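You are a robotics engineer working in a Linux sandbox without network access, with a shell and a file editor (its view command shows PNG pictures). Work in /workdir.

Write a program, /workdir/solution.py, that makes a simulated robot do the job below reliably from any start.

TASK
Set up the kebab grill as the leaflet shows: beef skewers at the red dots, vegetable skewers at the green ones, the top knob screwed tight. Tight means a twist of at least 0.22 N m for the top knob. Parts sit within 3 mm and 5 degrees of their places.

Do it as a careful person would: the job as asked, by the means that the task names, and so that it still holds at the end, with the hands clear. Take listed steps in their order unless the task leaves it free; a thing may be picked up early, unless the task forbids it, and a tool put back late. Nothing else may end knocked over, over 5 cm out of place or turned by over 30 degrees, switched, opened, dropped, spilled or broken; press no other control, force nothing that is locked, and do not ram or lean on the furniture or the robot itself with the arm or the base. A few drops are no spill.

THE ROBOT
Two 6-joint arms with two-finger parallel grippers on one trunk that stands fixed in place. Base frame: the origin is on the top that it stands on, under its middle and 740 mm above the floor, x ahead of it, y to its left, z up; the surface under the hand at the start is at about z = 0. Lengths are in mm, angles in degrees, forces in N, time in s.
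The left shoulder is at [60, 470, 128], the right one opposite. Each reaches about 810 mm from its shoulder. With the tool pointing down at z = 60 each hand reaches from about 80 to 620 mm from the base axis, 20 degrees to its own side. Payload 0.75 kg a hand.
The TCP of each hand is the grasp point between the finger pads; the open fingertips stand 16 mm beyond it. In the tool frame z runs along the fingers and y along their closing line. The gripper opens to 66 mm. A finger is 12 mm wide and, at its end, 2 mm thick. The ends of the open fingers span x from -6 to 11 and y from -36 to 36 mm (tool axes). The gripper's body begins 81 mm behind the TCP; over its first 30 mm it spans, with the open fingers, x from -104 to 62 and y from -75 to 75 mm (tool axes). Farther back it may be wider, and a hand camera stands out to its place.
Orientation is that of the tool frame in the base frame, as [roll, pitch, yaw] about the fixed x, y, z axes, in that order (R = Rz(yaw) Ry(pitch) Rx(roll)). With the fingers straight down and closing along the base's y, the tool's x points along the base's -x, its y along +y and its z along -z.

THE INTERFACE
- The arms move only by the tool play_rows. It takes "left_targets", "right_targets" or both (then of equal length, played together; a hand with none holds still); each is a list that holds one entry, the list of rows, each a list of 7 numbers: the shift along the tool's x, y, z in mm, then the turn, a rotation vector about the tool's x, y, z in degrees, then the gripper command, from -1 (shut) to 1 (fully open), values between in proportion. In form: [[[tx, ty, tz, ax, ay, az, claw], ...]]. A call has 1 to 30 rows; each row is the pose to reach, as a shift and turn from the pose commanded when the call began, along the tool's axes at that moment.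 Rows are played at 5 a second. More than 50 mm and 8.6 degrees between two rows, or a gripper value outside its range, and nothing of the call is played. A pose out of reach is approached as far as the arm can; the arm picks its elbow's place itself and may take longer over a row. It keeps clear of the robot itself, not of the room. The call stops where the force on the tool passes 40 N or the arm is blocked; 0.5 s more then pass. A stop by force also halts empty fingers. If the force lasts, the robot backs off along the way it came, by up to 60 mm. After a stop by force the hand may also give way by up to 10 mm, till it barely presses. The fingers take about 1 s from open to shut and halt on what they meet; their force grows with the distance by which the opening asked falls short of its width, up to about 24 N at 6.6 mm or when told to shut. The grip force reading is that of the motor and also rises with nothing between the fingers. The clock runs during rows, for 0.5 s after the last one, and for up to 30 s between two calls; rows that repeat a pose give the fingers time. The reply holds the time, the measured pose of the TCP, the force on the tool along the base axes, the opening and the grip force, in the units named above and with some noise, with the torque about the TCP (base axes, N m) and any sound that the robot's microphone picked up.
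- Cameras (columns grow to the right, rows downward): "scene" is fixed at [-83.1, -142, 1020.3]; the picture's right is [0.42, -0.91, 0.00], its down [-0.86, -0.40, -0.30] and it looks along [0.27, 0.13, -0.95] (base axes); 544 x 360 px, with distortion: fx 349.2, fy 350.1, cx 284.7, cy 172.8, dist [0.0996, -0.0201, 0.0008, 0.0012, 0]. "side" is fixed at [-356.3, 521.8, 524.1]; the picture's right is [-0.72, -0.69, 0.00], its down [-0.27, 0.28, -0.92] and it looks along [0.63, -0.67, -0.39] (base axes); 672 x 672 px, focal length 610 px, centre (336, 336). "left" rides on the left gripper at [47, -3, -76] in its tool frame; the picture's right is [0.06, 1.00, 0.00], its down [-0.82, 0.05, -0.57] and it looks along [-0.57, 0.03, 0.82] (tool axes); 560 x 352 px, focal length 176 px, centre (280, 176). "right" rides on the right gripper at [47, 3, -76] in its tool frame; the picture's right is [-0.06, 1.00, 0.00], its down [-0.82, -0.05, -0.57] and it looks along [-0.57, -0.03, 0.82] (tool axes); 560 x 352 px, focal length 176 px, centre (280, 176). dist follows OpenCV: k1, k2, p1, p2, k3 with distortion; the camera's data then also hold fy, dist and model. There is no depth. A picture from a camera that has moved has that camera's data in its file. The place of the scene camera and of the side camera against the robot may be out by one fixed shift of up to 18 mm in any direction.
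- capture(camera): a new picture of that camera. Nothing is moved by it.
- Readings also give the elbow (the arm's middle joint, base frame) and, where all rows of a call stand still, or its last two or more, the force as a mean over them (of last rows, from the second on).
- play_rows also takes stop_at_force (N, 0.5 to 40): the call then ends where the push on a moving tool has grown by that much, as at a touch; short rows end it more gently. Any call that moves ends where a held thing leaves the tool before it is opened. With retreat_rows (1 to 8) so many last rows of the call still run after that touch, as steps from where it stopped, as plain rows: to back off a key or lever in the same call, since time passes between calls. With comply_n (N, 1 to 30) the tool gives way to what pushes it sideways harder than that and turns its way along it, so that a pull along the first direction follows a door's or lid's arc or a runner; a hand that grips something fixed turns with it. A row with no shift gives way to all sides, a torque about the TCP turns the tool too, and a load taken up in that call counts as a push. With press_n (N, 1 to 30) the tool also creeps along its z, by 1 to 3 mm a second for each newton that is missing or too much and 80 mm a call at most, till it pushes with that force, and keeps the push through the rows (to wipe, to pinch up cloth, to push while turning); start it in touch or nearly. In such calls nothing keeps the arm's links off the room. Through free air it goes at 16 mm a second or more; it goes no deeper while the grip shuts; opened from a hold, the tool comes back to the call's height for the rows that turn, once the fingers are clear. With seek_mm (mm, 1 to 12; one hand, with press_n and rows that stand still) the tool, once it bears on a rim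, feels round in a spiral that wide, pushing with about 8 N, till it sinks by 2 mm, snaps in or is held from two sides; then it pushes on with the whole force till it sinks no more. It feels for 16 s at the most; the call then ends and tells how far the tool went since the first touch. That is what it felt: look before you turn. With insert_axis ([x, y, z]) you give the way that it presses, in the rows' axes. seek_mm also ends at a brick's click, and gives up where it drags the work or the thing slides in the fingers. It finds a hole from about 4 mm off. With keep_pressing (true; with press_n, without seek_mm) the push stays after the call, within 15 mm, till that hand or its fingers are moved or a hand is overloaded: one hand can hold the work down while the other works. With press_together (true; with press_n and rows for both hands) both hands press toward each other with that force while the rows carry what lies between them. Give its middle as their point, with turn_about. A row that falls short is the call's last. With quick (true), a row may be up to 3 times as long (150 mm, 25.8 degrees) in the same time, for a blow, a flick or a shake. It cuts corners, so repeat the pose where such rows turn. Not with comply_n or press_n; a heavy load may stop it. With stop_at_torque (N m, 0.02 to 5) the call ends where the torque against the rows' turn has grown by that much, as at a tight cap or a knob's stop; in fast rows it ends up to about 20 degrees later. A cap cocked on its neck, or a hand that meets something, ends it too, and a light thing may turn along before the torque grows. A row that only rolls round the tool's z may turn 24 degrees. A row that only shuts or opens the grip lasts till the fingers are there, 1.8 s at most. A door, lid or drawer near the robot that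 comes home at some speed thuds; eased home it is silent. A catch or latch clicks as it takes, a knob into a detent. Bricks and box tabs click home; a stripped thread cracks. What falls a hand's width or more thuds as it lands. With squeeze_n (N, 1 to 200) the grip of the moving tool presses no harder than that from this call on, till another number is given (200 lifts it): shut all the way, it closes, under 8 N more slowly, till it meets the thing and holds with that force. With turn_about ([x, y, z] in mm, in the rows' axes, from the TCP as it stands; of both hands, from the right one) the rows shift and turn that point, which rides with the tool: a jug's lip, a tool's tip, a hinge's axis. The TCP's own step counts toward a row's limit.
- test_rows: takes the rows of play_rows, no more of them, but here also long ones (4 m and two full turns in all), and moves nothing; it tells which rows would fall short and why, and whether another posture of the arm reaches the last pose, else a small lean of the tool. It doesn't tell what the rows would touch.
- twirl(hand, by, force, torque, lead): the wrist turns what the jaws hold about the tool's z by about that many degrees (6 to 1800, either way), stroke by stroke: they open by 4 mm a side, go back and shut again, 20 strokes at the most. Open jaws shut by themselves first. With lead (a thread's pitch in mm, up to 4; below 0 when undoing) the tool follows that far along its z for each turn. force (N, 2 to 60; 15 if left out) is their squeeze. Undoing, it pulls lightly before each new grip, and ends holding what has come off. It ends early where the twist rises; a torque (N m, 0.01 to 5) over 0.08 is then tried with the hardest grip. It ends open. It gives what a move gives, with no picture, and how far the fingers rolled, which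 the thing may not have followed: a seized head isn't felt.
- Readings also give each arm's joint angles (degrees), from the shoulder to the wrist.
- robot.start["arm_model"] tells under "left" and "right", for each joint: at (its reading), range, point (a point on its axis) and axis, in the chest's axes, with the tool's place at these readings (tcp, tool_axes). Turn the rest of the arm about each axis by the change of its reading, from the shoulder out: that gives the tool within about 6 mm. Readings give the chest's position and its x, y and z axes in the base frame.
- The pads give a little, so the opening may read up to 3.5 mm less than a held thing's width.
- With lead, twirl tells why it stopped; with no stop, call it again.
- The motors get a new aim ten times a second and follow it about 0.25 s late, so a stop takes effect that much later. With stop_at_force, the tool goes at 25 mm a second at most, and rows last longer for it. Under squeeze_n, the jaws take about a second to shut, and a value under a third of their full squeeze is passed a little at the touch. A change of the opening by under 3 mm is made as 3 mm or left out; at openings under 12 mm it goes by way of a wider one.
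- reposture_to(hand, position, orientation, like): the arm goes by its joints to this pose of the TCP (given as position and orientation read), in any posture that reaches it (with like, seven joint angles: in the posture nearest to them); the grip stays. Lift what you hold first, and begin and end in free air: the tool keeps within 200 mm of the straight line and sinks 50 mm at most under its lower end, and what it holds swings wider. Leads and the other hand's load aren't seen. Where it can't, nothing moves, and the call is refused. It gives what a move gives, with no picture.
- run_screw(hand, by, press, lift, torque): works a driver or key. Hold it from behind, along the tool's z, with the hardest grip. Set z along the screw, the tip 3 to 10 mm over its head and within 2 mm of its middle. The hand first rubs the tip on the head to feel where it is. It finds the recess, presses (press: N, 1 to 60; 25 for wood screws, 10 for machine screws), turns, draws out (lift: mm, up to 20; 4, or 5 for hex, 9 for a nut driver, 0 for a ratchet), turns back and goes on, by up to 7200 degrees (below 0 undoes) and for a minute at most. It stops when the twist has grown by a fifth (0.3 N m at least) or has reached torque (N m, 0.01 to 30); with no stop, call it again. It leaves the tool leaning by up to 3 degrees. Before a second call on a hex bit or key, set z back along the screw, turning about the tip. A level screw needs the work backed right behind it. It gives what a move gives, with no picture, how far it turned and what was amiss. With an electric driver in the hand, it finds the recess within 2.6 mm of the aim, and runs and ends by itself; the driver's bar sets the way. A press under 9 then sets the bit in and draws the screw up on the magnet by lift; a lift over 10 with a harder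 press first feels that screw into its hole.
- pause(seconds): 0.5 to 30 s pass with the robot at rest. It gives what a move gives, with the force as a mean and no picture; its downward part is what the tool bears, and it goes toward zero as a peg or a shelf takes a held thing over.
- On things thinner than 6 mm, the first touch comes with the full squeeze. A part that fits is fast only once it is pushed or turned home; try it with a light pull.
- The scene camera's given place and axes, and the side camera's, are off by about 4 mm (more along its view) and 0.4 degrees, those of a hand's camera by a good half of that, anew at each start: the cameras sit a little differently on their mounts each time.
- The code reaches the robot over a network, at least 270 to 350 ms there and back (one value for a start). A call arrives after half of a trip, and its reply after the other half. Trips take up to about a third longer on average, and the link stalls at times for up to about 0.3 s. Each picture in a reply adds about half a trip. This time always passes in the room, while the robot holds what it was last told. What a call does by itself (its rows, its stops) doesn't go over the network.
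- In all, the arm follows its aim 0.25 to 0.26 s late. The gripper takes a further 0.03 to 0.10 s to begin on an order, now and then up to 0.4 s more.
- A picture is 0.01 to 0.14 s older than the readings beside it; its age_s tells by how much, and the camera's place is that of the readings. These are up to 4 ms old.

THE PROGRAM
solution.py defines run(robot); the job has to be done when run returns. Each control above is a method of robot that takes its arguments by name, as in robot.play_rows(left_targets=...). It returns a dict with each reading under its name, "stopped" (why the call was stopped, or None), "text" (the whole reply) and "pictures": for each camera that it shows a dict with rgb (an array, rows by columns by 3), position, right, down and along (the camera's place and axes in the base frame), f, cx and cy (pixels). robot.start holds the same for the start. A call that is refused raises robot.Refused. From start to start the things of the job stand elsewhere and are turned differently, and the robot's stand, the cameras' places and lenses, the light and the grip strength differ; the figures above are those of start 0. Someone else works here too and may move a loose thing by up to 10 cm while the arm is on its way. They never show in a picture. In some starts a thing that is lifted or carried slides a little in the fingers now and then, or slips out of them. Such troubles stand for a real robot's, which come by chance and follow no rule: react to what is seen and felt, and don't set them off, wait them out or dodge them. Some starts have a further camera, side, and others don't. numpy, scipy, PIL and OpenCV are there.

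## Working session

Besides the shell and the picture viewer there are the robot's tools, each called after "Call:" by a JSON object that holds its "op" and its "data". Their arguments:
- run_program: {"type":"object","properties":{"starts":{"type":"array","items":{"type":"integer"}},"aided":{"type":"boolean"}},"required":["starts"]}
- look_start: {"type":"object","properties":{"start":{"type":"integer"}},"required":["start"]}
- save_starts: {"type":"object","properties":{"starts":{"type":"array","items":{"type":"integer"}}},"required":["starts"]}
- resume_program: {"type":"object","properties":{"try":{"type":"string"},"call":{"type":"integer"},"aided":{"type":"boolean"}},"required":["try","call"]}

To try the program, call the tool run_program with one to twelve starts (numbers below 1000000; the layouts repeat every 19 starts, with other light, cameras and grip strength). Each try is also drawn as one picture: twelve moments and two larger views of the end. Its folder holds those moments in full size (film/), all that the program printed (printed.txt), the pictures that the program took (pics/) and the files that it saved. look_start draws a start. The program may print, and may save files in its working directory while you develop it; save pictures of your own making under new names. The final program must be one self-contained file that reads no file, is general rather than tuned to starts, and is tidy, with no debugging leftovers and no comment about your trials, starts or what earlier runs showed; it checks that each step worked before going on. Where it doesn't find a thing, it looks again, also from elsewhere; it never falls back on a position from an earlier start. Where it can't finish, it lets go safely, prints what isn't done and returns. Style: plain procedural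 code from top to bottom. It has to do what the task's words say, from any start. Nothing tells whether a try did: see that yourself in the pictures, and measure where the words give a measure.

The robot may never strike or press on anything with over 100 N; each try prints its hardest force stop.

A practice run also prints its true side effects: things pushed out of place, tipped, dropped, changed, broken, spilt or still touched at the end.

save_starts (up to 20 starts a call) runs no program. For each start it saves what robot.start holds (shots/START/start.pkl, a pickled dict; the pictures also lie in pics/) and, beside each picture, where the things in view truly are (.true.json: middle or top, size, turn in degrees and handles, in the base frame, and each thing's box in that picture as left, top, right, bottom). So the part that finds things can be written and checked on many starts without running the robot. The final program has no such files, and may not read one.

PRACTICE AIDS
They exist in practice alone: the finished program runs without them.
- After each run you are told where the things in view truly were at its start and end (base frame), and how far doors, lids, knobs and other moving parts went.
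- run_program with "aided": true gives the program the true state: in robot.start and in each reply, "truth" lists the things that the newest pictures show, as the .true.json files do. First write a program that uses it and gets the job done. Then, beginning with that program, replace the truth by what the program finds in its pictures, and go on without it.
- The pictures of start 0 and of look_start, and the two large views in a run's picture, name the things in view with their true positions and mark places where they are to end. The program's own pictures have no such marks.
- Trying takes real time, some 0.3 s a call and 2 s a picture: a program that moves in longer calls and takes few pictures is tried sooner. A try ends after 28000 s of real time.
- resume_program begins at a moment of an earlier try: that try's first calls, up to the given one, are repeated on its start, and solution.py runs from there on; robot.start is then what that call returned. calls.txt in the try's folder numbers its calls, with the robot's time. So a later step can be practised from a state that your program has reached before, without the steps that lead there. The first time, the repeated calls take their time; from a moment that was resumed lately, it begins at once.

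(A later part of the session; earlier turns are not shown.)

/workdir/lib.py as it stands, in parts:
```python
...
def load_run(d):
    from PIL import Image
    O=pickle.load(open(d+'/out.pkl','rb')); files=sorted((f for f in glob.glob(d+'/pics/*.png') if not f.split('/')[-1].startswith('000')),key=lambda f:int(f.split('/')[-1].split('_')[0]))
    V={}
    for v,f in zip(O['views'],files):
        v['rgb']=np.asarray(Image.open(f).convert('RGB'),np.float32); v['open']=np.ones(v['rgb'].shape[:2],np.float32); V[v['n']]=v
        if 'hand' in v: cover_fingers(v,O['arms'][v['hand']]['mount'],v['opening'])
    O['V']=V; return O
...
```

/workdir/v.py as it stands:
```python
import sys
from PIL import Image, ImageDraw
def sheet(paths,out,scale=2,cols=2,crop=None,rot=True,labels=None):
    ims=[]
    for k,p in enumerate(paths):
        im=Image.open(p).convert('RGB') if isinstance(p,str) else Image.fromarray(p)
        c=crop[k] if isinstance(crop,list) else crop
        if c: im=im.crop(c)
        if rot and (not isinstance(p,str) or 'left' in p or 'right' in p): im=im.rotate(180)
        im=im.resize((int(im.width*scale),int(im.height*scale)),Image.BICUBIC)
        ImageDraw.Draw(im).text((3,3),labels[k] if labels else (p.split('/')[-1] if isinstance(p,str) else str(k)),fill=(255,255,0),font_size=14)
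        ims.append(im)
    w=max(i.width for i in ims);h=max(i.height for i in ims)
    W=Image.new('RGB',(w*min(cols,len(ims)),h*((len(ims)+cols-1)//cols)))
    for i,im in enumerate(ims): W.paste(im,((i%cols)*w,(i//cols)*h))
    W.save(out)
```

```bash
cd /workdir && sed -n 1,400p src/h_work.py
```

```text
# ---------------------------------------------------------------- choosing grasps

# height of the fingers' lowest corner on the part, how far they reach past its axis, its width, room to open, tilts by preference
GRASPS = {"collar": (1.5, 5, 56, 10, (53, 46, 57)), "guard": (141, 12, 45, 21, (50, 60, 40, 70)),
          "cup": (19, 11, 20, 24, (25, 33, 15, 42, 50)), "star": (5.5, 6, 25, 22, (20, 30, 10, 40, 50)),
          "knob": (3, 8, 33, 22, (20, 10, 28, 36)), "ring": (-6.5, 6, 25, 20, (20, 30, 10, 40)),
          **{k: (157, 8, 9.6, 26, (25, 35, 15, 45, 55)) for k in SKEWERS}}
# for a part that is only to be put elsewhere: the height at which it is pinched, and the widest angle from its axis
PINCHES = {"collar": (6, 160), "guard": (140, 120), "cup": (33, 90), "star": (12, 60), "knob": (11, 160), **{k: (168, 120) for k in SKEWERS}}
# height of the part's foot on the grill, how far above that it meets its guide, how far above it comes in, how far above it counts as home
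SEATS = {"collar": (45, 175, 222, 4), "guard": (57, 10, 213, 5.5), "cup": (45, 12, 28, 4.5), "star": (222, 32, 46, 4),
         "knob": (247, 8, 24, 3), **{k: (60, 27, 42, 5) for k in SKEWERS}}
# how much better it is to have the camera above the fingers than under them
OVERHEAD = {"collar": 0, "guard": 8, "cup": 3, "star": 0, "knob": 4, **{k: -12 for k in SKEWERS}}
AZIMUTHS = rad(np.arange(0, 360, 10))
BACK, LIFT = 45.0, 45.0


def grasp_pose(kind, tilt, roll, azimuth=0.0):
    """The tool's pose in the frame of the part that it holds."""
    low, past = GRASPS[kind][:2]
    return frame([0, 0, low + past * np.cos(tilt) + 6 * np.sin(tilt)], tool_axes(azimuth, tilt, roll)) @ frame([0, 0, past - 16])


def room_for(h, T, opening, skip=()):
    """How much room the arm has at each of these tool poses; the fingertips may come closer than the rest."""
    balls = hand_balls(opening)
    balls[:, 3] -= np.clip(balls[:, 2] + 20, 0, 30) * 0.3
    q = ik(h, T).reshape(-1, 6)
    return np.minimum(clearance(h, q, balls, tuple(skip) + (OTHER[h],)), 8 + joint_room(h, q)).reshape(T.shape[:-2])


def room_to_set(h, kind, T, top, skip=(), wide=0.75):
    """The room to back off from these tool poses, and to go straight up from them."""
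    poses = [T @ frame([0, 0, -BACK])] + [raised(T, z) for z in np.linspace(0, top, 2 + int(top // 70))]
    return room_for(h, np.stack(poses), GRASPS[kind][2] + wide * GRASPS[kind][3], skip).min(0)


def room_to_take(h, part, G):
    return room_to_set(h, part["kind"], part["T"] @ G, lift_for(part["kind"], part["T"]), [part["name"]], 1.0)


def lift_for(kind, T):
    """How far a part at this pose must be raised to be free, also of the post."""
    foot = apply(inv(grill["T"]), T[:3, 3])
    return max(SEATS[kind][0] + SEATS[kind][2] - foot[2], 10) if norm(foot[:2]) < 15 else LIFT


def seat_of(kind, place):
    """Where a part belongs: on the post, or on the peg of that number."""
    return grill["T"] @ frame(polar(0 if place is None else PEGS, (place or 0) * np.pi / 3, SEATS[kind][0]))


def choose_move(loose, places):
    """Takes the place that is hardest to fill, and gives it with the best part, hand and grasp, and the room that the arm has."""
    kind = loose[0]["kind"]
    G = np.array([[grasp_pose(kind, rad(tilt), roll, AZIMUTHS) for roll in (0, np.pi)] for tilt in GRASPS[kind][4]])
    take = np.array([[room_to_take(h, part, G) for h in HANDS] for part in loose])[..., None]
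    q = np.array([[ik(h, part["T"] @ G) for h in HANDS] for part in loose])[..., None, :]
    liking = np.array([0, OVERHEAD[kind]])[:, None, None] - max(OVERHEAD[kind], 0) - 1.5 * np.arange(len(G))[:, None, None, None]
    liking = liking + 0.03 * np.minimum(take, 40) - 0.5 * np.abs(q[..., 3])
    choices = []
    for place in places:
        T = seat_of(kind, place) @ G
        room = np.array([room_to_set(h, kind, T, SEATS[kind][2], [p["name"] for p in loose if on_seat(p, place, 30)]) for h in HANDS])
        room = np.minimum(take, room[..., None, :])
        if kind == "star":
            room = np.where(np.abs(wrap(AZIMUTHS[:, None] - AZIMUTHS, np.pi / 3)) < 0.01, room, -99)
        swirl = np.abs(q[..., 5] - np.array([ik(h, T)[..., None, :, 5] for h in HANDS]))
        worth = np.minimum(room, 18) + 3 * np.minimum(room - 6, 0) + liking - 3 * np.maximum(swirl - 2, 0)
        k = np.unravel_index(np.argmax(worth), worth.shape)
        choices.append((np.maximum(worth.max((1, 2, 3, 4, 5)), 0).sum(), place, loose[k[0]], HANDS[k[1]], G[k[2:5]], room[k]))
    return min(choices, key=lambda c: c[0] + 1000 * (c[-1] < 3))[1:]


def choose_pinch(part):
    """The hand and the grasp, as near the part's axis as can be, to take it from where it lies."""
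    height, widest = PINCHES[part["kind"]]
    tilts = np.arange(20, widest + 1, 10)[:, None, None]
    G = frame([0, 0, height], tool_axes(AZIMUTHS, rad(tilts), np.array([[0], [np.pi]]))) @ frame([0, 0, min(GRASPS[part["kind"]][1], 7) - 16])
    room = np.array([room_to_take(h, part, G) for h in HANDS])
    worth = np.minimum(room, 13) + 3 * np.minimum(room - 8, 0) - 0.15 * tilts + dice.uniform(0, 1, room.shape)
    k = np.unravel_index(np.argmax(worth), worth.shape)
    log("PINCH", part["name"], HANDS[k[0]], int(tilts.ravel()[k[1]]), int(k[2]), room[k])
    if room[k] < 2:
        trouble("there is no room to take the " + part["kind"])
    return HANDS[k[0]], G[k[1:]]


# ---------------------------------------------------------------- taking and carrying

def hold(h, part, G):
    """Notes the tool's pose on the part that it holds."""
    part["grasp"] = G
    balls = part_balls(part["kind"])
    arms[h]["load"] = np.c_[apply(inv(G), balls[:, :3]), balls[:, 3]]


def holding(h, part):
    return abs(arms[h]["opening"] + 1.5 - GRASPS[part["kind"]][2]) < 4.5


def check_hold(h, part):
    if not holding(h, part):
        trouble("the %s isn't in the fingers" % part["kind"])


def pinch_of(kind, G):
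    """The frame on the part's axis where the pads press, with its y along their closing line."""
    return frame(apply(G, [0, 0, 16 - GRASPS[kind][1]]) * UP, turn(2, bearing(G[:3, 1]) - np.pi / 2))


def approach(h, part, G):
    """Goes to just before the part, with a look at it from above and one from near."""
    kind, views = part["kind"], []
    park(OTHER[h])
    set_grip(h, GRASPS[kind][2] + GRASPS[kind][3])
    for lifts in ((80, 55, 30), (0,)):
        qs = ik(h, np.array([raised(part["T"] @ G @ frame([0, 0, -BACK]), z) for z in lifts]))
        if not any(travel(h, q) for q in qs[clearance(h, qs) > (12 if lifts[0] else 0)][:1]):
            if lifts[0]:
                continue
            trouble("there is no way to the " + kind)
        views.append(look(h))
        posts.pop(part["name"], None)
        T, share = locate(views[-1:], kind, part["T"], 6 if len(views) > 1 else 22 if kind in SKEWERS else 14)
        log("locate", part["name"], share, T[:3, 3] - part["T"][:3, 3])
        if share < (0.4 if kind in SKEWERS else 0.5):
            trouble("the %s isn't where it was" % kind)
        T = T @ frame(R=turn(2, -wrap(bearing((inv(part["T"]) @ T)[:3, 0]), np.pi / 3) * (kind != "star")))
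        part["T"] = T if len(views) == 1 or upright(T) else locate(views, kind, T, 3)[0]
        mark_part(part)


def grip(h, part, G):
    """Shuts the fingers on the part before them; the pads centre it and set its axis parallel to them."""
    kind, T = part["kind"], part["T"]
    glide(h, T @ G @ frame([0, 0, -BACK + 10]), 0.3)
    glide(h, T @ G, 0.3)
    settle(h, (0, 0, 8), 1.2, 3)
    miss = miss_at(h, (0, 0, 8))
    if norm(miss) > 7:
        trouble("the fingers don't get round the " + kind)
    set_grip(h, 0)
    log("shut", miss, arms[h]["opening"], bot["reply"][h + "_grasp_force"])
    check_hold(h, part)
    pinch = pinch_of(kind, G)
    P = inv(arms[h]["T"]) @ T @ pinch
    P = nudge(np.r_[P[:3, 3] * [1, 0, 1], np.cross(P[:3, 2], unit(P[:3, 2] * [1, 0, 1]))]) @ frame(R=P[:3, :3])
    posts.pop(part["name"], None)
    hold(h, part, pinch @ inv(P))


def held_pose(h, part):
    return arms[h]["T"] @ inv(part["grasp"])


def lift(h, part):
    glide(h, raised(fk(h, arms[h]["goal"]), lift_for(part["kind"], held_pose(h, part))), 0.25)
    check_hold(h, part)


def bring(h, part, seats, top):
    """Carries the part to above that one of the seats which suits the arm best, and gives its number."""
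    room = room_to_set(h, part["kind"], seats @ part["grasp"], top)
    qs = ik(h, raised(seats @ part["grasp"], top))
    worth = np.minimum(room, 20) - 0.5 * np.abs(qs[:, 3]) - 0.3 * np.abs(qs - arms[h]["q"]).sum(1)
    best = [k for k in np.argsort(-worth)[:3] if room[k] > 1]
    for level in (True, False):
        for k in best:
            log("bring", level, room[k], deg(qs[k]))
            if travel(h, qs[k], 14, level):
                check_hold(h, part)
                return k
    trouble("there is no way to carry the " + part["kind"])


def measure_hold(h, part, view):
    """Finds in the hand's own picture how the part sits in the fingers."""
    kind, G = part["kind"], part["grasp"]
    pinch = pinch_of(kind, G)
    step, tip, most, slide = {"star": (1.5, 3.0, 15, 12), "guard": (1.0, 1.0, 30, 21)}.get(kind, (0.75, 2.5, 20, 18))
    x, z, pitch, yaw = (a.ravel() for a in np.meshgrid(np.arange(-4.5 // step, 5 // step + 1) * step, np.arange(-slide, 4.1, 1.5),
                                                       rad(np.arange(-most, most + 0.1, tip)), rad(np.arange(-16, 17, 2) if kind == "star" else 0)))
    poses = view["tool"] @ inv(G) @ pinch @ frame(np.c_[x, 0 * x, z], turn(1, pitch) @ turn(2, yaw)) @ inv(pinch)
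    score = edge_scores(view, part_edges(kind, G @ arms[h]["mount"]), inv(view["T"]) @ poses)
    cost = 0.004 * np.hypot(x, z) + (0.5 if kind == "knob" else 0.25) * np.abs(pitch)
    doubt = [1.0, 0.3, 1.0] + ([0.03] * 3 if kind == "star" else [0.008, 0.008 if kind == "knob" else 0.02, 1e-4])
    T, share = best_fit([view], lambda _, C: part_edges(kind, C), poses, score, cost, pinch[2, 3], lambda T: ((T @ pinch)[:3, :3], doubt), 7)
    log("hold", kind, share, *(lambda D: (D[:3, 3], deg(rotvec(D[:3, :3]))))(inv(pinch) @ G @ inv(view["tool"]) @ T @ pinch))
    log("note", view.update(kind=kind, G0=G, G1=inv(T) @ view["tool"], holder=view["tool"], share=share))
    if share > 0.45:
        hold(h, part, inv(T) @ view["tool"])


def watch(h, part):
    """Takes the other hand to where it sees a held skewer from the side, clear of the holder's next moves; gives its picture or None."""
    T, closing = held_pose(h, part), arms[h]["T"][:3, 1]
    alike = np.array([p["T"][:3, 3] - T[:3, 3] for p in parts if p["kind"] == part["kind"] and p is not part])

    def liking(ways):
        aside = np.abs(np.cross(ways[:, None], alike)[..., 2]).min(1)
        return (0.02 + (ways @ closing) ** 4) * np.clip(aside / 40, 0.3, 1)

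    walls, last = walls_round(T), ik(h, raised(arms[h]["T"], -50) @ frame([0, 0, -BACK]))
    sweep = np.vstack([arm_posts(h), arm_posts(h, last)]) - [0, 0, 0, 25, 0]
    posts["sweep"] = sweep[sweep[:, 2] > 8]
    P = apply(T, np.vstack([polar(8, np.arange(4) * np.pi / 2, z) for z in (5, 30, 60, 100)]))
    view = peer(OTHER[h], P, walls, (110, 280), (-5, 28), liking)
    del posts["sweep"]
    return view


def sight_skewer(h, part, view, bare):
    """The grasp on a skewer as the other hand's picture shows it, by the food and by the rod's end if that is bare; None if unseen."""
    kind, G = part["kind"], part["grasp"]
    pinch = pinch_of(kind, G)

    def swung(pitch, z):
        return view["tools"][h] @ inv(G) @ pinch @ frame(polar(0, pitch, z), turn(1, pitch)) @ inv(pinch)

    pitch, z = (a.ravel() for a in np.meshgrid(rad(np.arange(-21, 21.1, 0.35)), np.arange(-27, 13 if bare else 28, 1.5)))
    score = food_scores(view, kind, swung(pitch, z)) - 0.4 * np.abs(pitch) - 0.005 * np.abs(z)
    k = np.argmax(score)
    fine = pitch[k] + rad(np.arange(-1.4, 1.41, 0.07))
    rod = rod_scores(view, swung(fine, z[k])) * np.exp(-0.5 * ((fine - pitch[k]) / rad(0.9)) ** 2)
    log("side", score[k], -165 * pitch[k], z[k], "rod", rod.max(), -165 * fine[np.argmax(rod)], "square", abs(unit(view["T"][:3, 3] - held_pose(h, part)[:3, 3]) @ arms[h]["T"][:3, 1]))
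    log("note", view.update(kind=kind, G1=G, holder=view["tools"][h], side=True))
    if score[k] < 0.4:
        return None
    return inv(swung(fine[np.argmax(rod)] if bare and rod.max() > 40 else pitch[k], z[k] * (abs(z[k]) > 5))) @ view["tools"][h]


def base_in_place(h, view):
    """Checks the base in a picture of that hand, past its load."""
    for *centre, r in arms[h]["load"]:
        cover(view, centre + r * np.vstack([np.eye(3), -np.eye(3)]) * 1.3, 2, arms[h]["mount"])
    return fit_base(view, 0.8)


# ---------------------------------------------------------------- setting parts on the grill

# The skewers are all left leaning the same way round the post. The star is turned to meet them, and then back to right them.
LEAN, STAR_TURN = 6.0, rad(-1.8)


def round_post(place):
    return grill["T"][:3, :3] @ polar(1, (place + 1.5) * np.pi / 3)


def on_seat(part, place, high=None):
    """Whether the part stands on that seat, or no higher than given above it."""
    kind = part["kind"]
    off = part["T"][:3, 3] - seat_of(kind, place)[:3, 3]
    return upright(part["T"]) and norm(off[:2]) < (11 if kind in SKEWERS else 4.5) and -8 < off[2] < (high or SEATS[kind][3])


def sits_well(part, place):
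    """Whether the part is on its seat, and a skewer leans as it should."""
    off = (part["T"] - seat_of(part["kind"], place))[:3, 3]
    return on_seat(part, place) and (part["kind"] not in SKEWERS or norm((off - LEAN * round_post(place))[:2]) < 4.5)


def note_placed(part, place):
    kind = part["kind"]
    part.update(placed=True, place=place)
    posts.pop(part["name"], None)
    x, y, z = apply(inv(grill["T"]), seat_of(kind, place)[:3, 3] + (LEAN / 2 * round_post(place) if kind in SKEWERS else 0))
    grill["on"][part["name"]] = [[x, y, r, z + foot, z + top] for r, foot, top in SHAPES[kind]]
    mark_base()


def note_loose(part):
    part["placed"] = False
    grill["on"].pop(part["name"], None)
    mark_part(part)


def foot_of(h, part, seat):
    return apply(inv(seat), held_pose(h, part)[:3, 3])


def sink(h, part, seat, z, pace=0.15):
    """Sends the part's foot to that height over the seat; gives the height that it gets to."""
    glide(h, raised(seat @ part["grasp"], z), pace)
    check_hold(h, part)
    log("  at", float(z), foot_of(h, part, seat), bot["reply"][h + "_force"])
    return foot_of(h, part, seat)[2]


def wiggle(h, part, seat, z, sizes=(1.5, 3.0, 4.5, 6.0)):
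    """Circles and twists the part, ever wider, where it bears at that height; True as soon as it sinks."""
    a = np.arange(19) * np.pi / 6
    for size in sizes:
        ways = frame(polar(size * np.minimum(1, np.minimum(a, a[::-1])), 1.3 * a, z - 8), turn(2, rad(1.5 * size) * np.sin(a)))
        play(h, ik(h, seat @ ways @ part["grasp"]))
        log("  wiggle", size, foot_of(h, part, seat)[2], bot["reply"][h + "_force"])
        if foot_of(h, part, seat)[2] < z - 3:
            return True
    return False


def push_home(h, part, seat, start):
    """Lowers the part along its guide till it bears, with a wiggle where it sticks; True if it may be let go there."""
    kind = part["kind"]
    home = 22 if kind == "star" else SEATS[kind][3]
    for level in np.linspace(max(start, -7), -7, 1 + int(np.ceil(max(start + 7, 0) / 22))):
        z = sink(h, part, seat, level)
        if z > max(level + 7, home):
            if kind in SKEWERS or not wiggle(h, part, seat, z):
                return False
            z = sink(h, part, seat, level)
    if kind in ("guard", "knob"):
        wiggle(h, part, seat, z, [2.0])
        z = sink(h, part, seat, -7)
    if z < -3.5:
        z = sink(h, part, seat, -13)
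    return -7 < z < home


def lower(h, part, seat):
    """Lines the part up just over its guide and lowers it; True if it goes on."""
    (_, entry, top, _), foot = SEATS[part["kind"]], inv(part["grasp"])[:3, 3]
    if top > entry + 25:
        sink(h, part, seat, top, 0.2)
        settle(h, foot, 1.5, 2)
    for level in np.linspace(top, entry + 6, 2 + (top - entry) // 24)[1:]:
        z = sink(h, part, seat, level)
        if z > level + 7 and not (part["kind"] not in SKEWERS and wiggle(h, part, seat, z)):
            return False
    settle(h, foot, 0.7, 4)
    return push_home(h, part, seat, entry - 11)


def insert(h, part, place):
    """Carries the held part to its place and onto its guide, measuring anew for each try; gives the seat, turned as the part is."""
    kind, top, spin = part["kind"], SEATS[part["kind"]][2], None
    turns = frame(R=turn(2, AZIMUTHS[::6] if kind == "star" else AZIMUTHS))
    for attempt in range(7 if kind in SKEWERS else 5):
        spin = turns[bring(h, part, seat_of(kind, place) @ turns, top)] if spin is None else spin
        view = look(h)
        if kind not in SKEWERS:
            measure_hold(h, part, view)
        there = base_in_place(h, view)
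        side = watch(h, part) if there and kind in SKEWERS else None
        if not there or side and not fit_base(side, 0.8, False) or attempt == 1 and kind in ("star", "knob"):
            find_base(OTHER[h])
            spin = None
            continue
        seat = seat_of(kind, place) @ spin
        G = sight_skewer(h, part, side, True) if side else None
        if G is not None:
            slid = (held_pose(h, part) - arms[h]["T"] @ inv(G))[2, 3]
            hold(h, part, G)
            if slid > 9:
                glide(h, raised(fk(h, arms[h]["goal"]), slid), 0.2)
                continue
        aside = polar(4.0, bearing((seat @ part["grasp"])[:3, 2]) + np.pi * attempt) * (kind in SKEWERS and attempt > (4 if side else 0))
        leans = [(p["T"] - seat_of(p["kind"], p["place"]))[:3, 3] @ round_post(p["place"]) for p in parts if p["kind"] in SKEWERS and p["placed"]]
        if lower(h, part, frame(aside) @ seat @ frame(R=turn(2, np.mean(leans) / PEGS if kind == "star" else 0))):
            G = sight_skewer(h, part, look(OTHER[h]), False) if side else None
            tip = np.zeros(3) if G is None else apply(inv(seat) @ arms[h]["T"], inv(G)[:3, 3])
            if norm(tip[:2]) < 8 and tip[2] < 12:
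                return seat
        sink(h, part, seat, top, 0.3)
    trouble("the %s doesn't go on" % kind)


def release(h, part):
    width, spare = GRASPS[part["kind"]][2:4]
    check_hold(h, part)
    part["T"] = held_pose(h, part)
    set_grip(h, width + 0.75 * spare, 2)
    arms[h]["load"] = NOTHING
    glide(h, fk(h, arms[h]["goal"]) @ frame([0, 0, -BACK]), 0.3)


def above_seat(kind, seat):
    """The poses at which a part may be found on its guide."""
    return np.array([raised(seat, z) for z in np.arange(-5 * (kind == "knob"), 1 if kind in SKEWERS else min(SEATS[kind][1], 25) + 5, 5)])


def leave(h, part, place, seat):
    """Gives the part its last touch, lets go and looks where it is."""
    kind, z = part["kind"], foot_of(h, part, seat)[2]
    aim = raised(seat, z - 3) @ frame(R=turn(2, STAR_TURN * (kind == "star")))
    if kind in SKEWERS:
        pivot = raised(seat, 13)[:3, 3]
        glide(h, nudge(np.r_[pivot, np.cross(UP, round_post(place)) * (LEAN + 1.5) / 155]) @ frame(-pivot) @ raised(aim, 2) @ part["grasp"], 0.1)
        settle(h, (0, 0, 8), 1.2, 3)
        aim = frame(LEAN * round_post(place)) @ aim
    else:
        sink(h, part, aim if z < 6 or kind != "star" else raised(held_pose(h, part), -3), 0)
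    release(h, part)
    view = look(h)
    T, share = locate([view], kind, above_seat(kind, seat), 10 if kind in SKEWERS else 3, 0.5 if kind in SKEWERS else 4.0)
    part["T"] = T if share > 0.5 else raised(aim, 3)
    part["touches"] += 1
```

```bash
cd /workdir && sed -n 400,760p src/h_work.py; cat src/x_dev.py src/y_full.py lib.py
```

```text
    part["touches"] += 1
    log("LEFT", part["name"], share, apply(frame(R=turn(2, -(place or 0) * np.pi / 3)) @ inv(seat_of(kind, place)), T[:3, 3]), deg(bearing((inv(seat) @ T)[:3, 0])))
    if not base_in_place(h, view):
        mark_part(part)
        find_base(h)
        if not on_seat(part, place):
            trouble("the base has been moved")
        return True
    return sits_well(part, place) or part["touches"] > 2 and (on_seat(part, place) or z < SEATS[kind][3])


def mount(h, part, G, place):
    """Takes the part and sets it in its place; where it doesn't sit well, grips it again and presses it home."""
    kind = part["kind"]
    approach(h, part, G)
    there = on_seat(part, place)
    grip(h, part, G)
    if there:
        seat = frame(seat_of(kind, place)[:3, 3], part["T"][:3, :3])
    else:
        lift(h, part)
        seat = insert(h, part, place)
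    for attempt in range(4):
        if leave(h, part, place, seat):
            note_placed(part, place)
            return
        if attempt < 3:
            grip(h, part, G)
            if not push_home(h, part, seat, -7):
                break
    trouble("the %s doesn't stay in its place" % kind)


def inspect_handles():
    """Looks from above how the skewers lean; the first that the star would miss counts as loose again."""
    view = look_down(apply(grill["T"], [0, 0, 240]), 0, 66, (110, 260))
    for part in [p for p in parts if p["kind"] in SKEWERS and p["placed"] and view]:
        T, share = locate([view], part["kind"], frame(seat_of(part["kind"], part["place"])[:3, 3]), 10, 0.5)
        log("handle", part["place"], share, apply(frame(R=turn(2, -part["place"] * np.pi / 3)) @ inv(seat_of(part["kind"], part["place"])), T[:3, 3]))
        part["T"] = T if share > 0.6 else part["T"]
        if not sits_well(part, part["place"]) and part["touches"] < 5:
            note_loose(part)
            return False
    return True


def star_at(a):
    return seat_of("star", None) @ frame(R=turn(2, a))


def star_turn(part):
    return wrap(bearing((inv(grill["T"]) @ part["T"])[:3, 0]), np.pi / 3)


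def star_is_true(part):
    return abs(star_turn(part) - STAR_TURN) < rad(min(0.8 + 0.15 * part["touches"], 2.6))


def true_star(part):
    """Turns the star by one of its rings, caged between the fingers, till a picture shows it turned as it should be."""
    G = np.vstack([grasp_pose("ring", rad(tilt), roll, np.pi - roll + rad([0, -20, 20])) for tilt in GRASPS["ring"][4] for roll in (0, np.pi)])
    G = (frame(R=turn(2, AZIMUTHS[::6])) @ frame([PEGS, 0, 0]) @ G[:, None]).reshape(-1, 4, 4)
    room = np.array([np.min([room_to_set(h, "ring", star_at(a) @ G, 0, [part["name"]]) for a in (STAR_TURN, star_turn(part))], 0) for h in HANDS])
    i, k = np.unravel_index(np.argmax(np.minimum(room, 13) - np.linspace(0, 3, len(G))), room.shape)
    h, G, aim, back = HANDS[i], G[k], STAR_TURN, frame([0, 0, -BACK])
    log("TRUE", h, room[i, k], deg(np.arccos(-G[2, 2])), deg(star_turn(part)), deg(ik(h, star_at(aim) @ G)))
    bot["busy"] = h, part
    park(OTHER[h])
    set_grip(h, 43)
    if room[i, k] < 3 or not travel(h, ik(h, star_at(star_turn(part)) @ G @ back)):
        trouble("there is no way to the star's rings")
    for attempt in range(4):
        glide(h, star_at(star_turn(part)) @ G, 0.3)
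        set_grip(h, 26, 2)
        glide(h, star_at(aim) @ G, 0.1)
        settle(h, (0, 0, 10), 0.7, 3)
        log("caged", miss_at(h, (0, 0, 10)), arms[h]["opening"])
        set_grip(h, 43, 2)
        glide(h, star_at(aim) @ G @ back, 0.3)
        T, share = locate([look(h)], "star", star_at(aim), 3, 2.0)
        part.update(T=T, touches=part["touches"] + 1)
        log("trued", share, apply(inv(star_at(0)), T[:3, 3]), deg(aim), deg(star_turn(part)))
        if share < 0.45 or not on_seat(part, None):
            trouble("the star isn't seen on its seat")
        if star_is_true(part):
            return
        aim -= np.clip(0.6 * (star_turn(part) - STAR_TURN), -rad(1.2), rad(1.2))


# ---------------------------------------------------------------- screwing the knob down

PITCH, TIGHT = 1.25, 0.33


def knob_poses(G, a, z):
    return seat_of("knob", None) @ frame(polar(0, a, z), turn(2, a)) @ G


def stroke_lengths(h, G, skip):
    """By how many steps the arm can turn the knob clockwise from each of the azimuths."""
    T = knob_poses(G, AZIMUTHS, 0)
    q = ik(h, T)
    fits = (room_for(h, np.stack([T, raised(T, -10)]), 48, skip).min(0) > 9) & (np.abs(q - np.roll(q, 1, 0)).max(1) < 0.6)
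    return [max(int(np.argmin(np.r_[np.roll(fits[::-1], k + 1)[:30], False])) - 1, 0) for k in range(len(fits))]


def knob_height(h, z):
    """The knob's height over its seat in a new picture, or None if it isn't seen near that height."""
    seat = seat_of("knob", None)
    T, share = locate([look(h)], "knob", np.array([raised(seat, z + dz) for dz in (0, -3, 3)]), 2, 2.0)
    log("knob at", share, apply(inv(seat), T[:3, 3]))
    return T[2, 3] - seat[2, 3] if share > 0.42 else None


def tighten(h, part, G, high, z):
    """Turns the knob on in small steps, reading the twist beyond that of the open hand; True once it is tight."""
    twists = []
    for k, a in enumerate(high - rad(np.arange(3, 49, 3))):
        if k == 3:
            set_grip(h, 0)
            check_hold(h, part)
        play(h, [ik(h, knob_poses(G, a, z))] * 3)
        twists.append(bot["reply"][h + "_moment"][2])
        net = np.array(twists[3:]) - np.median(twists[:3])
        log("  twist", 100 * np.array(twists[-1:]), 100 * net[-1:], arms[h]["opening"])
        if len(net) > 1 and net[-2:].min() > TIGHT:
            return True
    return np.median(net[-6:]) > 0.25


def screw_down(part):
    """Turns the knob down the stud, stroke by stroke, till it is tight."""
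    ways = [(h, grasp_pose("knob", rad(tilt), 0)) for h in HANDS for tilt in (20, 28)]
    lengths = np.array([stroke_lengths(h, G, [part["name"]]) for h, G in ways])
    i, k = np.unravel_index(np.argmax(lengths - np.array([0, 2, 0, 2])[:, None]), lengths.shape)
    (h, G), high, low = ways[i], AZIMUTHS[k], AZIMUTHS[k] - lengths[i, k] * AZIMUTHS[1]
    a, z, drop = (high + low) / 2, part["T"][2, 3] - seat_of("knob", None)[2, 3], PITCH * (high - low) / (2 * np.pi)
    log("range", deg(low), deg(high), z, i)
    bot["busy"] = h, part
    park(OTHER[h])
    set_grip(h, 52)
    if high - low < rad(50) or not travel(h, ik(h, knob_poses(G, a, z) @ frame([0, 0, -BACK]))):
        trouble("there is no way back to the knob")
    z = knob_height(h, z)
    if z is None:
        trouble("the knob isn't on the stud")
    glide(h, knob_poses(G, a, z), 0.3)
    stiff = False
    for stroke in range(int(14 * PITCH / drop)):
        follow(h, ik(h, knob_poses(G, np.linspace(a, high, 60), z)), 1.15)
        settle(h, (0, 0, 8), 1.5, 2)
        seen = knob_height(h, z) if stiff or stroke % 4 == 3 else None
        z = z if seen is None else (z + seen) / 2
        if stiff and tighten(h, part, G, high, z):
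            break
        if not stiff:
            set_grip(h, 0)
            check_hold(h, part)
        start = high - stiff * rad(48)
        stiff = follow(h, ik(h, knob_poses(G, np.linspace(start, low, 60), np.linspace(z, z - drop, 60))), 1.0, stop_at_torque=0.2)
        a = low + wrap(bearing((inv(knob_poses(G, low, 0) @ inv(G)) @ arms[h]["T"] @ inv(G))[:3, 0]) - (high - low) / 2) + (high - low) / 2
        z = max(z - drop * (high - a) / (high - low), -10)
        log("stroke", stroke, stiff, deg(a), z, apply(inv(seat_of("knob", None)), apply(arms[h]["T"], inv(G)[:3, 3])), bot["reply"][h + "_force"], 100 * np.array(bot["reply"][h + "_moment"]), arms[h]["opening"])
        set_grip(h, 46)
        if stiff:
            renew_aim(h)
    else:
        trouble("the knob doesn't get tight")
    set_grip(h, 50, 2)
    glide(h, fk(h, arms[h]["goal"]) @ frame([0, 0, -BACK]), 0.3)
    if z > -3.5:
        trouble("the knob is stuck high on the stud")
    part["tight"] = True


# ---------------------------------------------------------------- after a trouble

def put_down(h, part):
    """Puts the held part on a free piece of the table, as upright as the arm can; a long one that can't stand is laid down."""
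    kind, G = part["kind"], part["grasp"]
    spots = GRID[::8, ::8].reshape(-1, 3)
    spots = spots[(spots[:, 0] > 100) & (spots[:, 0] < 460) & (np.abs(spots[:, 1]) < 320)]
    worth = np.minimum(gap_to_posts(spots[:, None] + 5 * UP, 0, np.vstack(list(posts.values()))), size_of(kind) + 55) - 0.05 * np.abs(spots[:, 1])
    spots = spots[np.argsort(-worth - dice.uniform(0, 12, len(spots)))[:14]] + UP * grill["T"][2, 3]
    for tilt in rad([90, -90] if kind in SKEWERS else [0, 90, -90] if kind == "guard" else [0, 20, -20, 40, -40, 60, -60, 90, -90]):
        R = Rotation.from_rotvec(tilt * unit(G[:3, 1] * [1, 1, 0])).as_matrix()
        height = max(min(r, 14 if kind in SKEWERS else r) * abs(np.sin(tilt)) - foot * np.cos(tilt) for r, foot, _ in SHAPES[kind])
        rest = frame(UP * (height + 1) - R[:, 2] * [1, 1, 0] * SHAPES[kind][-1][2] / 2, R)
        seats = (frame(spots)[:, None] @ frame(R=turn(2, AZIMUTHS[::2])) @ rest).reshape(-1, 4, 4)
        room = np.minimum(room_to_set(h, kind, seats @ G, 50), clearance(h, ik(h, raised(seats @ G, 20))))
        if room.max() > 7:
            seats = seats[room > 7]
            seat = seats[bring(h, part, seats, 50)]
            log("PUT DOWN", part["name"], deg(tilt), seat[:3, 3])
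            sink(h, part, seat, 0)
            return release(h, part)
    trouble("there is no room to put the %s down" % kind)


def free_hand(h, part):
    """Puts down what the hand still holds, and takes both hands away; gives the pose at which the part was last had."""
    arm = arms[h]
    posts.pop("sweep", None)
    last = held_pose(h, part) if len(arm["load"]) else part["T"]
    if len(arm["load"]) and holding(h, part):
        lift(h, part)
        park(OTHER[h])
        put_down(h, part)
        last = part["T"]
    arm["load"] = NOTHING
    posts.pop(part["name"], None)
    if arm["opening"] < GRASPS[part["kind"]][2] + 6:
        set_grip(h, GRASPS[part["kind"]][2] + 0.75 * GRASPS[part["kind"]][3])
    for away in (lambda T: T @ frame([0, 0, -BACK]), lambda T: raised(T, 90)):
        T = fk(h, arm["goal"])
        gaps = clearance(h, line(h, T, away(T)))
        if gaps.min() > min(gaps[0], 8) - 3:
            glide(h, away(T))
    slabs["unknown"] = on_table(last[:3, 3]), np.array([130, 130, min(SHAPES[part["kind"]][-1][2] + 15, max(arm["T"][2, 3] - 40, 20))])
    for hand in (h, OTHER[h]):
        park(hand)
    del slabs["unknown"]
    return last


def recover(h, part):
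    """Frees the hand and finds the part again, which may have been moved, have fallen, or have slid into its place."""
    kind = part["kind"]
    note_loose(part)
    held = len(arms[h]["load"]) > 0
    last, B = free_hand(h, part), grill["T"]
    if norm((last - B)[:2, 3]) < RIM:
        find_base(h)
        last = grill["T"] @ inv(B) @ last
    if kind in SKEWERS and not any("grasp" in p for p in parts if p["kind"] in SKEWERS):
        return note_rack(look("scene"))
    if held:
        part["let go at"] = last
    lasts = [last] + [T for T in [part.get("let go at", last)] if norm((T - last)[:2, 3]) > 40]
    near = [k for k in free_places(kind) if any(norm((T - seat_of(kind, k))[:2, 3]) < 20 for T in lasts)]
    guesses = [part["T"][None]] * int(norm((last - part["T"])[:2, 3]) < 20 and not any(on_seat(part, k, 30) for k in near))
    find_again(part, [apply(T, [0, 0, SHAPES[kind][-1][2] / 2]) * [1, 1, 0] for T in lasts], guesses + [above_seat(kind, seat_of(kind, k)) for k in near])
    x, y, z = apply(part["T"], PINCHES[kind][0] * UP)
    mark_clutter(x, 55 * (y > 310 and z < 50))
    if kind == "guard" and not upright(part["T"]):
        ends = part["T"], part["T"] @ frame([0, 0, SHAPES[kind][0][2]], turn(0, np.pi))
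        part["T"] = max(ends, key=lambda T: choose_move([dict(part, T=T)], [None])[-1])
    for place in free_places(kind):
        if sits_well(part, place) or kind == "knob" and on_seat(dict(part, T=raised(part["T"], 5)), place):
            note_placed(part, place)


# ---------------------------------------------------------------- the job

STEPS = {"collar": [None], "guard": [None], "cup": range(6), SKEWERS[0]: (1, 3, 5), SKEWERS[1]: (0, 2, 4), "star": [None], "knob": [None]}


def the(kind):
    return next(p for p in parts if p["kind"] == kind)


def free_places(kind):
    return [k for k in STEPS[kind] if not any(p["kind"] == kind and p["placed"] and p["place"] == k for p in parts)]


def still_to_do():
    return [kind for kind in STEPS for _ in free_places(kind)] + ["tightening"] * (not any(p.get("tight") for p in parts))


def do_step(kind):
    """Sets one part of that kind, or brings one nearer to being set."""
    if kind == "tightening":
        return screw_down(the("knob"))
    loose, places = [p for p in parts if p["kind"] == kind and not p["placed"]], free_places(kind)
    if not loose:
        bot["busy"] = HANDS[0], add_part(kind, on_table([280, 0]))
        trouble("a %s is still to be found" % kind)
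    if kind == "star" and not inspect_handles():
        return None
    if kind == "knob" and not star_is_true(the("star")):
        return true_star(the("star"))
    astray = [(p, k) for p in loose for k in places if norm((p["T"] - seat_of(kind, k))[:2, 3]) < 35]
    place, part, h, G, room = choose_move([astray[0][0]], [astray[0][1]]) if astray else choose_move(loose, places)
    log("MOUNT", part["name"], place, h, room, deg(np.arccos(-G[2, 2])), "under" if G[2, 0] < 0 else "over", deg(ik(h, part["T"] @ G)))
    bot["busy"] = h, part
    if room > 2:
        return mount(h, part, G, place)
    h, G = choose_pinch(part)
    bot["busy"] = h, part
    approach(h, part, G)
    grip(h, part, G)
    return recover(h, part)


def assemble():
    """Does the leaflet's steps in their order, and recovers from a limited number of troubles."""
    troubles = 0
    for _ in range(60):
        if not still_to_do() or troubles > 12:
            return
        try:
            if bot["busy"]:
                recover(*bot["busy"])
            bot["busy"] = None
            do_step(still_to_do()[0])
            bot["busy"] = None
        except (RuntimeError, ValueError) as why:
            print("Trying again:", why)
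            log("TROUBLE", why)
            troubles += 1
        checkpoint("trouble" if bot["busy"] else "step")


def finish():
    """Leaves both hands empty and clear; a part that can't be put on the table is lowered till it rests on something."""
    for _ in range(2):
        try:
            if bot["busy"]:
                free_hand(*bot["busy"])
            for h in HANDS:
                park(h)
            return
        except RuntimeError as why:
            print("While clearing up:", why)
        for h in [h for h in HANDS if len(arms[h]["load"])]:
            follow(h, line(h, arms[h]["T"], raised(arms[h]["T"], 10 - arms[h]["T"][2, 3])), 0.2, stop_at_force=12)
            set_grip(h, FULL, 3)
            arms[h]["load"] = NOTHING


def run(robot):
    wake(robot)
    try:
        stand_clear()
        survey()
        assemble()
    except Exception as why:
        print("Stopped:", why)
    finish()
    print("Not done: " + ", ".join(still_to_do()) if still_to_do() else "The grill is set up and its knob is tight.")
import pickle, time, traceback, base64
LOG=[]; META=[]; COUNT={'calls':0,'pics':0}
np.set_printoptions(precision=1,suppress=True,linewidth=200)
def log(*a):
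    if len(LOG)%10==0: open('log.txt','w').write('\n'.join(LOG)+'\n')
    LOG.append('%d %.0fs p%d '%(COUNT['calls'],bot['reply']['clock'],COUNT['pics'])+' '.join('%.2f'%x if isinstance(x,(float,np.floating)) else str(np.array(x)).replace('\n','') if isinstance(x,list) else str(x) for x in a))
class Spy:
    def __init__(s,r): s.r=r; s.start=r.start; s.Refused=r.Refused
    def __getattr__(s,n):
        def f(**k):
            COUNT['calls']+=1; COUNT['pics']+=n=='capture'
            o=getattr(s.r,n)(**k)
            if n!='capture':
                if o.get('stopped') or n not in('play_rows','pause','reposture_to'): log(n,'|',o.get('stopped'),'|',o['text'][:400] if n!='play_rows' else '')
                TRACE.append((COUNT['calls'],n,{a:b for a,b in o.items() if a not in('pictures','truth')}))
            else:
                TRUTH[COUNT['pics']]=o.get('truth')
                if COUNT['pics']==1: log('keys',str(list(o)))
            return o
        return f
TRACE=[]; TRUTH={}; STATES={}
_look=look
def look(camera):
    v=_look(camera); v['n']=COUNT['pics']; v['opening']=arms[camera]['opening'] if camera in HANDS else 0; META.append(v)
    if len(META)>26: [META[-27].pop(k,None) for k in ('rgb','open','shades','slope')]
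    return v
def checkpoint(tag):
    STATES[COUNT['calls']]=pickle.dumps(dict(arms={h:{k:x for k,x in a.items() if k!='blank'} for h,a in arms.items()},posts=posts,slabs=slabs,grill={k:x for k,x in grill.items()},parts=parts,count=COUNT,bot={k:x for k,x in bot.items() if k not in('robot','reply','first scene')})); log('CHECKPOINT',tag)
def restore(robot,d,n):
    O=pickle.load(open(d+'/out.pkl','rb')); S=pickle.loads(O['states'][n]); bot['robot']=robot; cv2.setNumThreads(1)
    for d,k in ((arms,'arms'),(posts,'posts'),(slabs,'slabs'),(grill,'grill'),(COUNT,'count')): d.clear(); d.update(S[k])
    for h in HANDS: arms[h]['blank']=O['arms'][h]['blank']
    bot.update(S['bot']); bot['first scene']=np.float32(O['first']); parts[:]=S['parts']; COUNT['pics']=0; call('pause',seconds=0.5)
def run(robot):
    t0=time.time()
    try: dev_main(Spy(robot))
    except Exception: LOG.append(traceback.format_exc()[-900:]); print(LOG[-1][-90:])
    finally:
        open('log.txt','w').write('\n'.join(LOG)+'\n')
        keep=[{k:x for k,x in v.items() if k not in('rgb','open','shades','scores','slope')} for v in META]
        pickle.dump(dict(views=keep,arms=arms,grill=grill,parts=parts,posts=posts,trace=TRACE,truth=TRUTH,states=STATES,first=np.uint8(bot.get('first scene',0))),open('out.pkl','wb'))
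        import resource; R=resource.getrusage(0); print('real %.0f cpu %.0f+%.0f MB %d'%(time.time()-t0,R.ru_utime,R.ru_stime,R.ru_maxrss/1000))
_leave=leave
def leave(h,part,place,seat):
    if part['kind']=='star' and foot_of(h,part,seat)[2]>4.5 and part['touches']<2:
        P=apply(grill['T'],np.vstack([polar(62,np.arange(6.),228),[[0,0,240]]]))
        for k in range(2):
            v=peer(OTHER[h],P,posts['mast'],(130,210),(-5,12) if k else (12,35))
            if v: v.update(kind='star',G1=part['grasp'],holder=arms[h]['T'],stall=True)
        park(OTHER[h])
    return _leave(h,part,place,seat)
def dev_main(robot):
    wake(robot)
    try:
        stand_clear(); survey(); log('survey',' '.join('%s%d,%d'%(p['name'][:2],*p['T'][:2,3]) for p in parts)); checkpoint('survey')
        assemble()
    except RuntimeError as why: log('STOP',why); print('Stopped:',why)
    finish(); look('scene')
    print("Not done: " + ", ".join(still_to_do()) if still_to_do() else "done")
import glob,pickle,sys,time
exec(''.join(open(f).read() for f in sorted(glob.glob('/workdir/src/[a-h]_*.py'))))
from v import sheet
np.set_printoptions(precision=2,suppress=True,linewidth=200)
def draw(v,T,e,scale=3,crop=None,dim=True):
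    im=cv2.resize(np.clip(v['rgb']*((0.7+0.3*v['open'][...,None]) if dim else 1),0,255).astype(np.uint8),None,fx=scale,fy=scale,interpolation=cv2.INTER_CUBIC)
    if e is not None and len(e):
        for p in (project(v,e[:,:3],T)+.5)*scale-.5: cv2.circle(im,(int(round(p[0])),int(round(p[1]))),1 if scale>2 else 0,(255,0,255),-1)
    if crop is not None:
        pad=400*scale; im=np.pad(im,((pad,pad),(pad,pad),(0,0))); x0,y0=[int(np.clip(c,-380,700)*scale)+pad for c in crop[:2]]
        im=im[y0:y0+int((crop[3]-crop[1])*scale),x0:x0+int((crop[2]-crop[0])*scale)]
    return np.ascontiguousarray(im)
def load_out(d):
    O=pickle.load(open(d+'/out.pkl','rb'))
    for v in O.get('views',[]): v['rgb']=v['rgb'].astype(np.float32); v['open']=v['open'].astype(np.float32)
    return O
def load_run(d):
    from PIL import Image
    O=pickle.load(open(d+'/out.pkl','rb')); files=sorted((f for f in glob.glob(d+'/pics/*.png') if not f.split('/')[-1].startswith('000')),key=lambda f:int(f.split('/')[-1].split('_')[0]))
    V={}
    for v,f in zip(O['views'],files):
        v['rgb']=np.asarray(Image.open(f).convert('RGB'),np.float32); v['open']=np.ones(v['rgb'].shape[:2],np.float32); V[v['n']]=v
        if 'hand' in v: cover_fingers(v,O['arms'][v['hand']]['mount'],v['opening'])
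    O['V']=V; return O
def held_pic(v,scale=2,crop=(140,20,420,300),G='G1'):
    if G in v:
        C=v[G]@inv(v['holder'])@v['T']; return draw(v,C,np.vstack([part_edges(v['kind'],C),v.get('food',np.zeros((0,12)))]),scale,crop,False)
    return draw(v,None,None,scale,crop,False)
posts['mast']=np.array([[0,0,55,0,110.]])
def log(*a):
    if LOUD: print(*a)
LOUD=[]
```

```bash
cd /workdir && ls runs | tail -30; ls runs/014_start100 runs/014_start100/pics | head -60; cat t89.py; head -60 runs/014_start100/log.txt 2>/dev/null | cut -c1-220
```

```text
010_start56
012_start0
012_start21
012_start23
012_start25
012_start27
012_start32
012_start33
012_start36
012_start49
013_start20
013_start26
013_start29
013_start34
013_start35
013_start38
013_start41
013_start43
013_start44
014_start100
014_start104
014_start105
014_start107
014_start110
014_start111
014_start113
014_start115
014_start121
rec47.pkl
rec49.pkl
runs/014_start100:
calls.txt
film
film.png
log.txt
out.pkl
pics
printed.txt
solution.py

runs/014_start100/pics:
000_left.json
000_left.png
000_right.json
000_right.png
000_scene.json
000_scene.png
000_side.json
000_side.png
009_scene.json
009_scene.png
012_left.json
012_left.png
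019_left.json
019_left.png
023_left.json
023_left.png
027_left.json
027_left.png
032_left.json
032_left.png
037_left.json
037_left.png
041_left.json
041_left.png
044_scene.json
044_scene.png
047_right.json
047_right.png
053_right.json
053_right.png
055_right.json
055_right.png
059_right.json
059_right.png
063_right.json
063_right.png
066_right.json
066_right.png
068_right.json
068_right.png
071_scene.json
071_scene.png
072_scene.json
072_scene.png
075_left.json
075_left.png
080_right.json
080_right.png
082_right.json
from lib import *
O=load_run('runs/014_start100'); V=O['V']
S=pickle.loads(O['states'][min(O['states'])])
sc=[n for n,v in V.items() if 'hand' not in v]; print(sc[:6])
v=V[[n for n in sc if n<21][-1]]
e=np.zeros((0,12))
for p in S['parts']:
    if p['kind'] in SKEWERS:
        r=np.zeros((12,12)); r[:,:3]=apply(p['T'],polar(0,0,np.linspace(0,190,12))); e=np.vstack([e,r])
c=project(v,np.array([380,215,100.]))
ims=[draw(v,v['T'],e,4,(c[0]-70,c[1]-50,c[0]+70,c[1]+50),False)]; lab=['scene']
for n in (56,57,62):
    ims.append(draw(V[n],V[n]['T'],e,1,None,False)); lab.append(str(n))
sheet(ims,'view/a.png',1.2,2,rot=False,labels=lab)
7 13s p1 keys ['stopped', 'text', 'taken', 'truth', 'pictures']
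9 20s p2 sight left 20.11
13 36s p3 sight left 5.18
16 46s p4 sight left 2.33
18 54s p5 sight left 0.65
21 65s p6 sight left 1.65
24 78s p7 sight left 0.53
27 88s p8 sight left 1.54
31 100s p10 sight right 20.85
35 117s p11 sight right 7.27
37 121s p12 sight right 3.25
40 134s p13 sight right 1.70
43 145s p14 sight right 2.09
45 152s p15 sight right 0.84
47 158s p16 sight right 0.55
49 165s p17 misfit [0.7 0.6 0.7 0.8 0.4 0.5 0.8 0.7 0.7 0.9 1.3 1.1 0.5 0.5]
51 183s p18 peer left 1.00 299.68 [-0.2  0.2  1. ] 1.00
52 183s p19 doubt star 0.28 0.96 [605.7 175.9  -0.1]
52 183s p19 survey be395,223 be404,161 be466,171 ve333,213 ve343,152 ve456,232 st605,175 gu459,-36 co454,-252 cu380,-170 cu292,-181 cu203,-192 cu248,-273 cu320,-266 cu175,-290 kn473,-179
52 183s p19 CHECKPOINT survey
52 183s p19 MOUNT collar 1 None right 7.08 46.00 over [  9.2  30.5 101.5  54.   62.8  56.7]
56 198s p20 locate collar 1 0.92 [-0.5 -0.2  0. ]
58 201s p21 locate collar 1 0.22 [ 1.6 -2.6  0. ]
58 201s p21 TROUBLE the collar isn't where it was
58 201s p21 CHECKPOINT trouble
62 211s p22 LOOK FOR collar 1 [ 454.2 -253.     0. ] [((422, -297), 0.74), ((440, -345), 0.22), ((472, -305), 0.08)]
63 216s p22 peer right 1.00 172.19 [-0.1 -0.4  0.9] 1.00
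64 216s p23 scan [ 422.5 -297.5    0. ] 0.88 [ 425.3 -302.     0.3] 0.00
64 216s p23 MOUNT collar 1 None right 7.08 46.00 over [ 6.4 36.1 90.6 37.  84.5 42.1]
67 227s p24 locate collar 1 0.91 [-0.6 -0.4  0.1]
69 230s p25 locate collar 1 0.91 [ 0.2 -0.   0.2]
75 239s p25 shut [ 0.8 -1.3  1.2] 54.90 32.00
76 241s p25 bring True 5.56 [ 47.6  33.5  41.8  47.8 106.5  94.7]
78 247s p26 hold collar 0.92 [-0.2 -0.3  0.1] [-0.1 -0.  -0. ]
78 247s p26 note None
78 247s p26 base 0.89 65 [ 0.6  0.3 -0.1 -0. ]
79 249s p26   at 222.00 [  0.9   1.1 222.3] [2.9 1.6 1.2]
80 251s p26   at 201.50 [  0.3  -0.2 201.6] [5.3 5.8 1.2]
81 254s p26   at 181.00 [  0.3   0.4 180.4] [4.6 5.8 1.7]
82 256s p26   at 164.00 [ -0.7   0.4 163.8] [4.6 5.  0.2]
83 258s p26   at 142.62 [ -0.   -0.1 143.8] [2.9 3.6 0.9]
84 260s p26   at 121.25 [ -0.3   0.3 121.1] [ 1.6 -0.3  1.3]
85 262s p26   at 99.88 [ -0.2   0.2 100.5] [0.  0.9 1.3]
86 265s p26   at 78.50 [-0.2 -0.1 77.7] [-0.1  0.1  0.4]
87 267s p26   at 57.12 [-0.3  0.1 57.6] [0.4 1.5 1.5]
88 269s p26   at 35.75 [-0.   0.4 36.2] [-0.3 -0.1  1.4]
89 272s p26   at 14.38 [-0.3  0.5 14.4] [-1.4 -0.1  0.8]
90 274s p26   at -7.00 [-0.4  1.   0.7] [ 0.2 -2.9  8.4]
91 275s p26   at 0.00 [-0.1  0.6  3. ] [-1.2 -1.7 -1.4]
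94 279s p27 LEFT collar 1 0.77 [0.1 0.2 0.5] 0.00
94 279s p27 base 0.67 138 [-0.4  0.3 -0.2  0.2]
94 279s p27 CHECKPOINT step
94 279s p27 MOUNT guard 1 None right 22.70 50.00 over [33.3 33.7 67.8 51.  64.8 96.1]
97 285s p28 locate guard 1 0.65 [ 0.1  2.3 -0.1]
99 288s p29 locate guard 1 0.69 [-0.6 -3.2  0.1]
102 294s p29 shut [-0.5  0.5 -1. ] 43.80 31.60
103 296s p29 bring True 22.60 [ 55.6   7.7  54.8  24.6  73.1 151.4]
105 300s p30 hold guard 0.65 [-0.9 -0.3  0.4] [ 0.3  0.3 -0. ]
105 300s p30 note None
105 300s p30 base 0.97 100 [ 0.1 -0.6  0.1 -0.1]
```

```bash
cd /workdir && python - <<'E'
from lib import *
O=load_run('runs/014_start100'); V=O['V']
print(len(O['views']),len(glob.glob('runs/014_start100/pics/*.png')))
print([(n,v.get('hand'),v['rgb'].shape) for n,v in list(V.items())[:22]])
E
ls runs/014_start100/pics/*.png | xargs -n1 basename | sort -n | head -40 | tr '\n' ' '
```

```text
217 221
[(1, None, (360, 544, 3)), (2, 'left', (352, 560, 3)), (3, 'left', (352, 560, 3)), (4, 'left', (352, 560, 3)), (5, 'left', (352, 560, 3)), (6, 'left', (352, 560, 3)), (7, 'left', (352, 560, 3)), (8, 'left', (352, 560, 3)), (9, None, (360, 544, 3)), (10, 'right', (352, 560, 3)), (11, 'right', (352, 560, 3)), (12, 'right', (352, 560, 3)), (13, 'right', (352, 560, 3)), (14, 'right', (352, 560, 3)), (15, 'right', (352, 560, 3)), (16, 'right', (352, 560, 3)), (17, None, (360, 544, 3)), (18, None, (360, 544, 3)), (19, 'left', (352, 560, 3)), (20, 'right', (352, 560, 3)), (21, 'right', (352, 560, 3)), (22, None, (360, 544, 3))]
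000_left.png 000_right.png 000_scene.png 000_side.png 009_scene.png 012_left.png 019_left.png 023_left.png 027_left.png 032_left.png 037_left.png 041_left.png 044_scene.png 047_right.png 053_right.png 055_right.png 059_right.png 063_right.png 066_right.png 068_right.png 071_scene.png 072_scene.png 075_left.png 080_right.png 082_right.png 087_scene.png 089_right.png 093_right.png 095_right.png 105_right.png 124_right.png 127_right.png 129_right.png 136_right.png 165_right.png 171_left.png 173_left.png 181_left.png 193_left.png 198_right.png 
```

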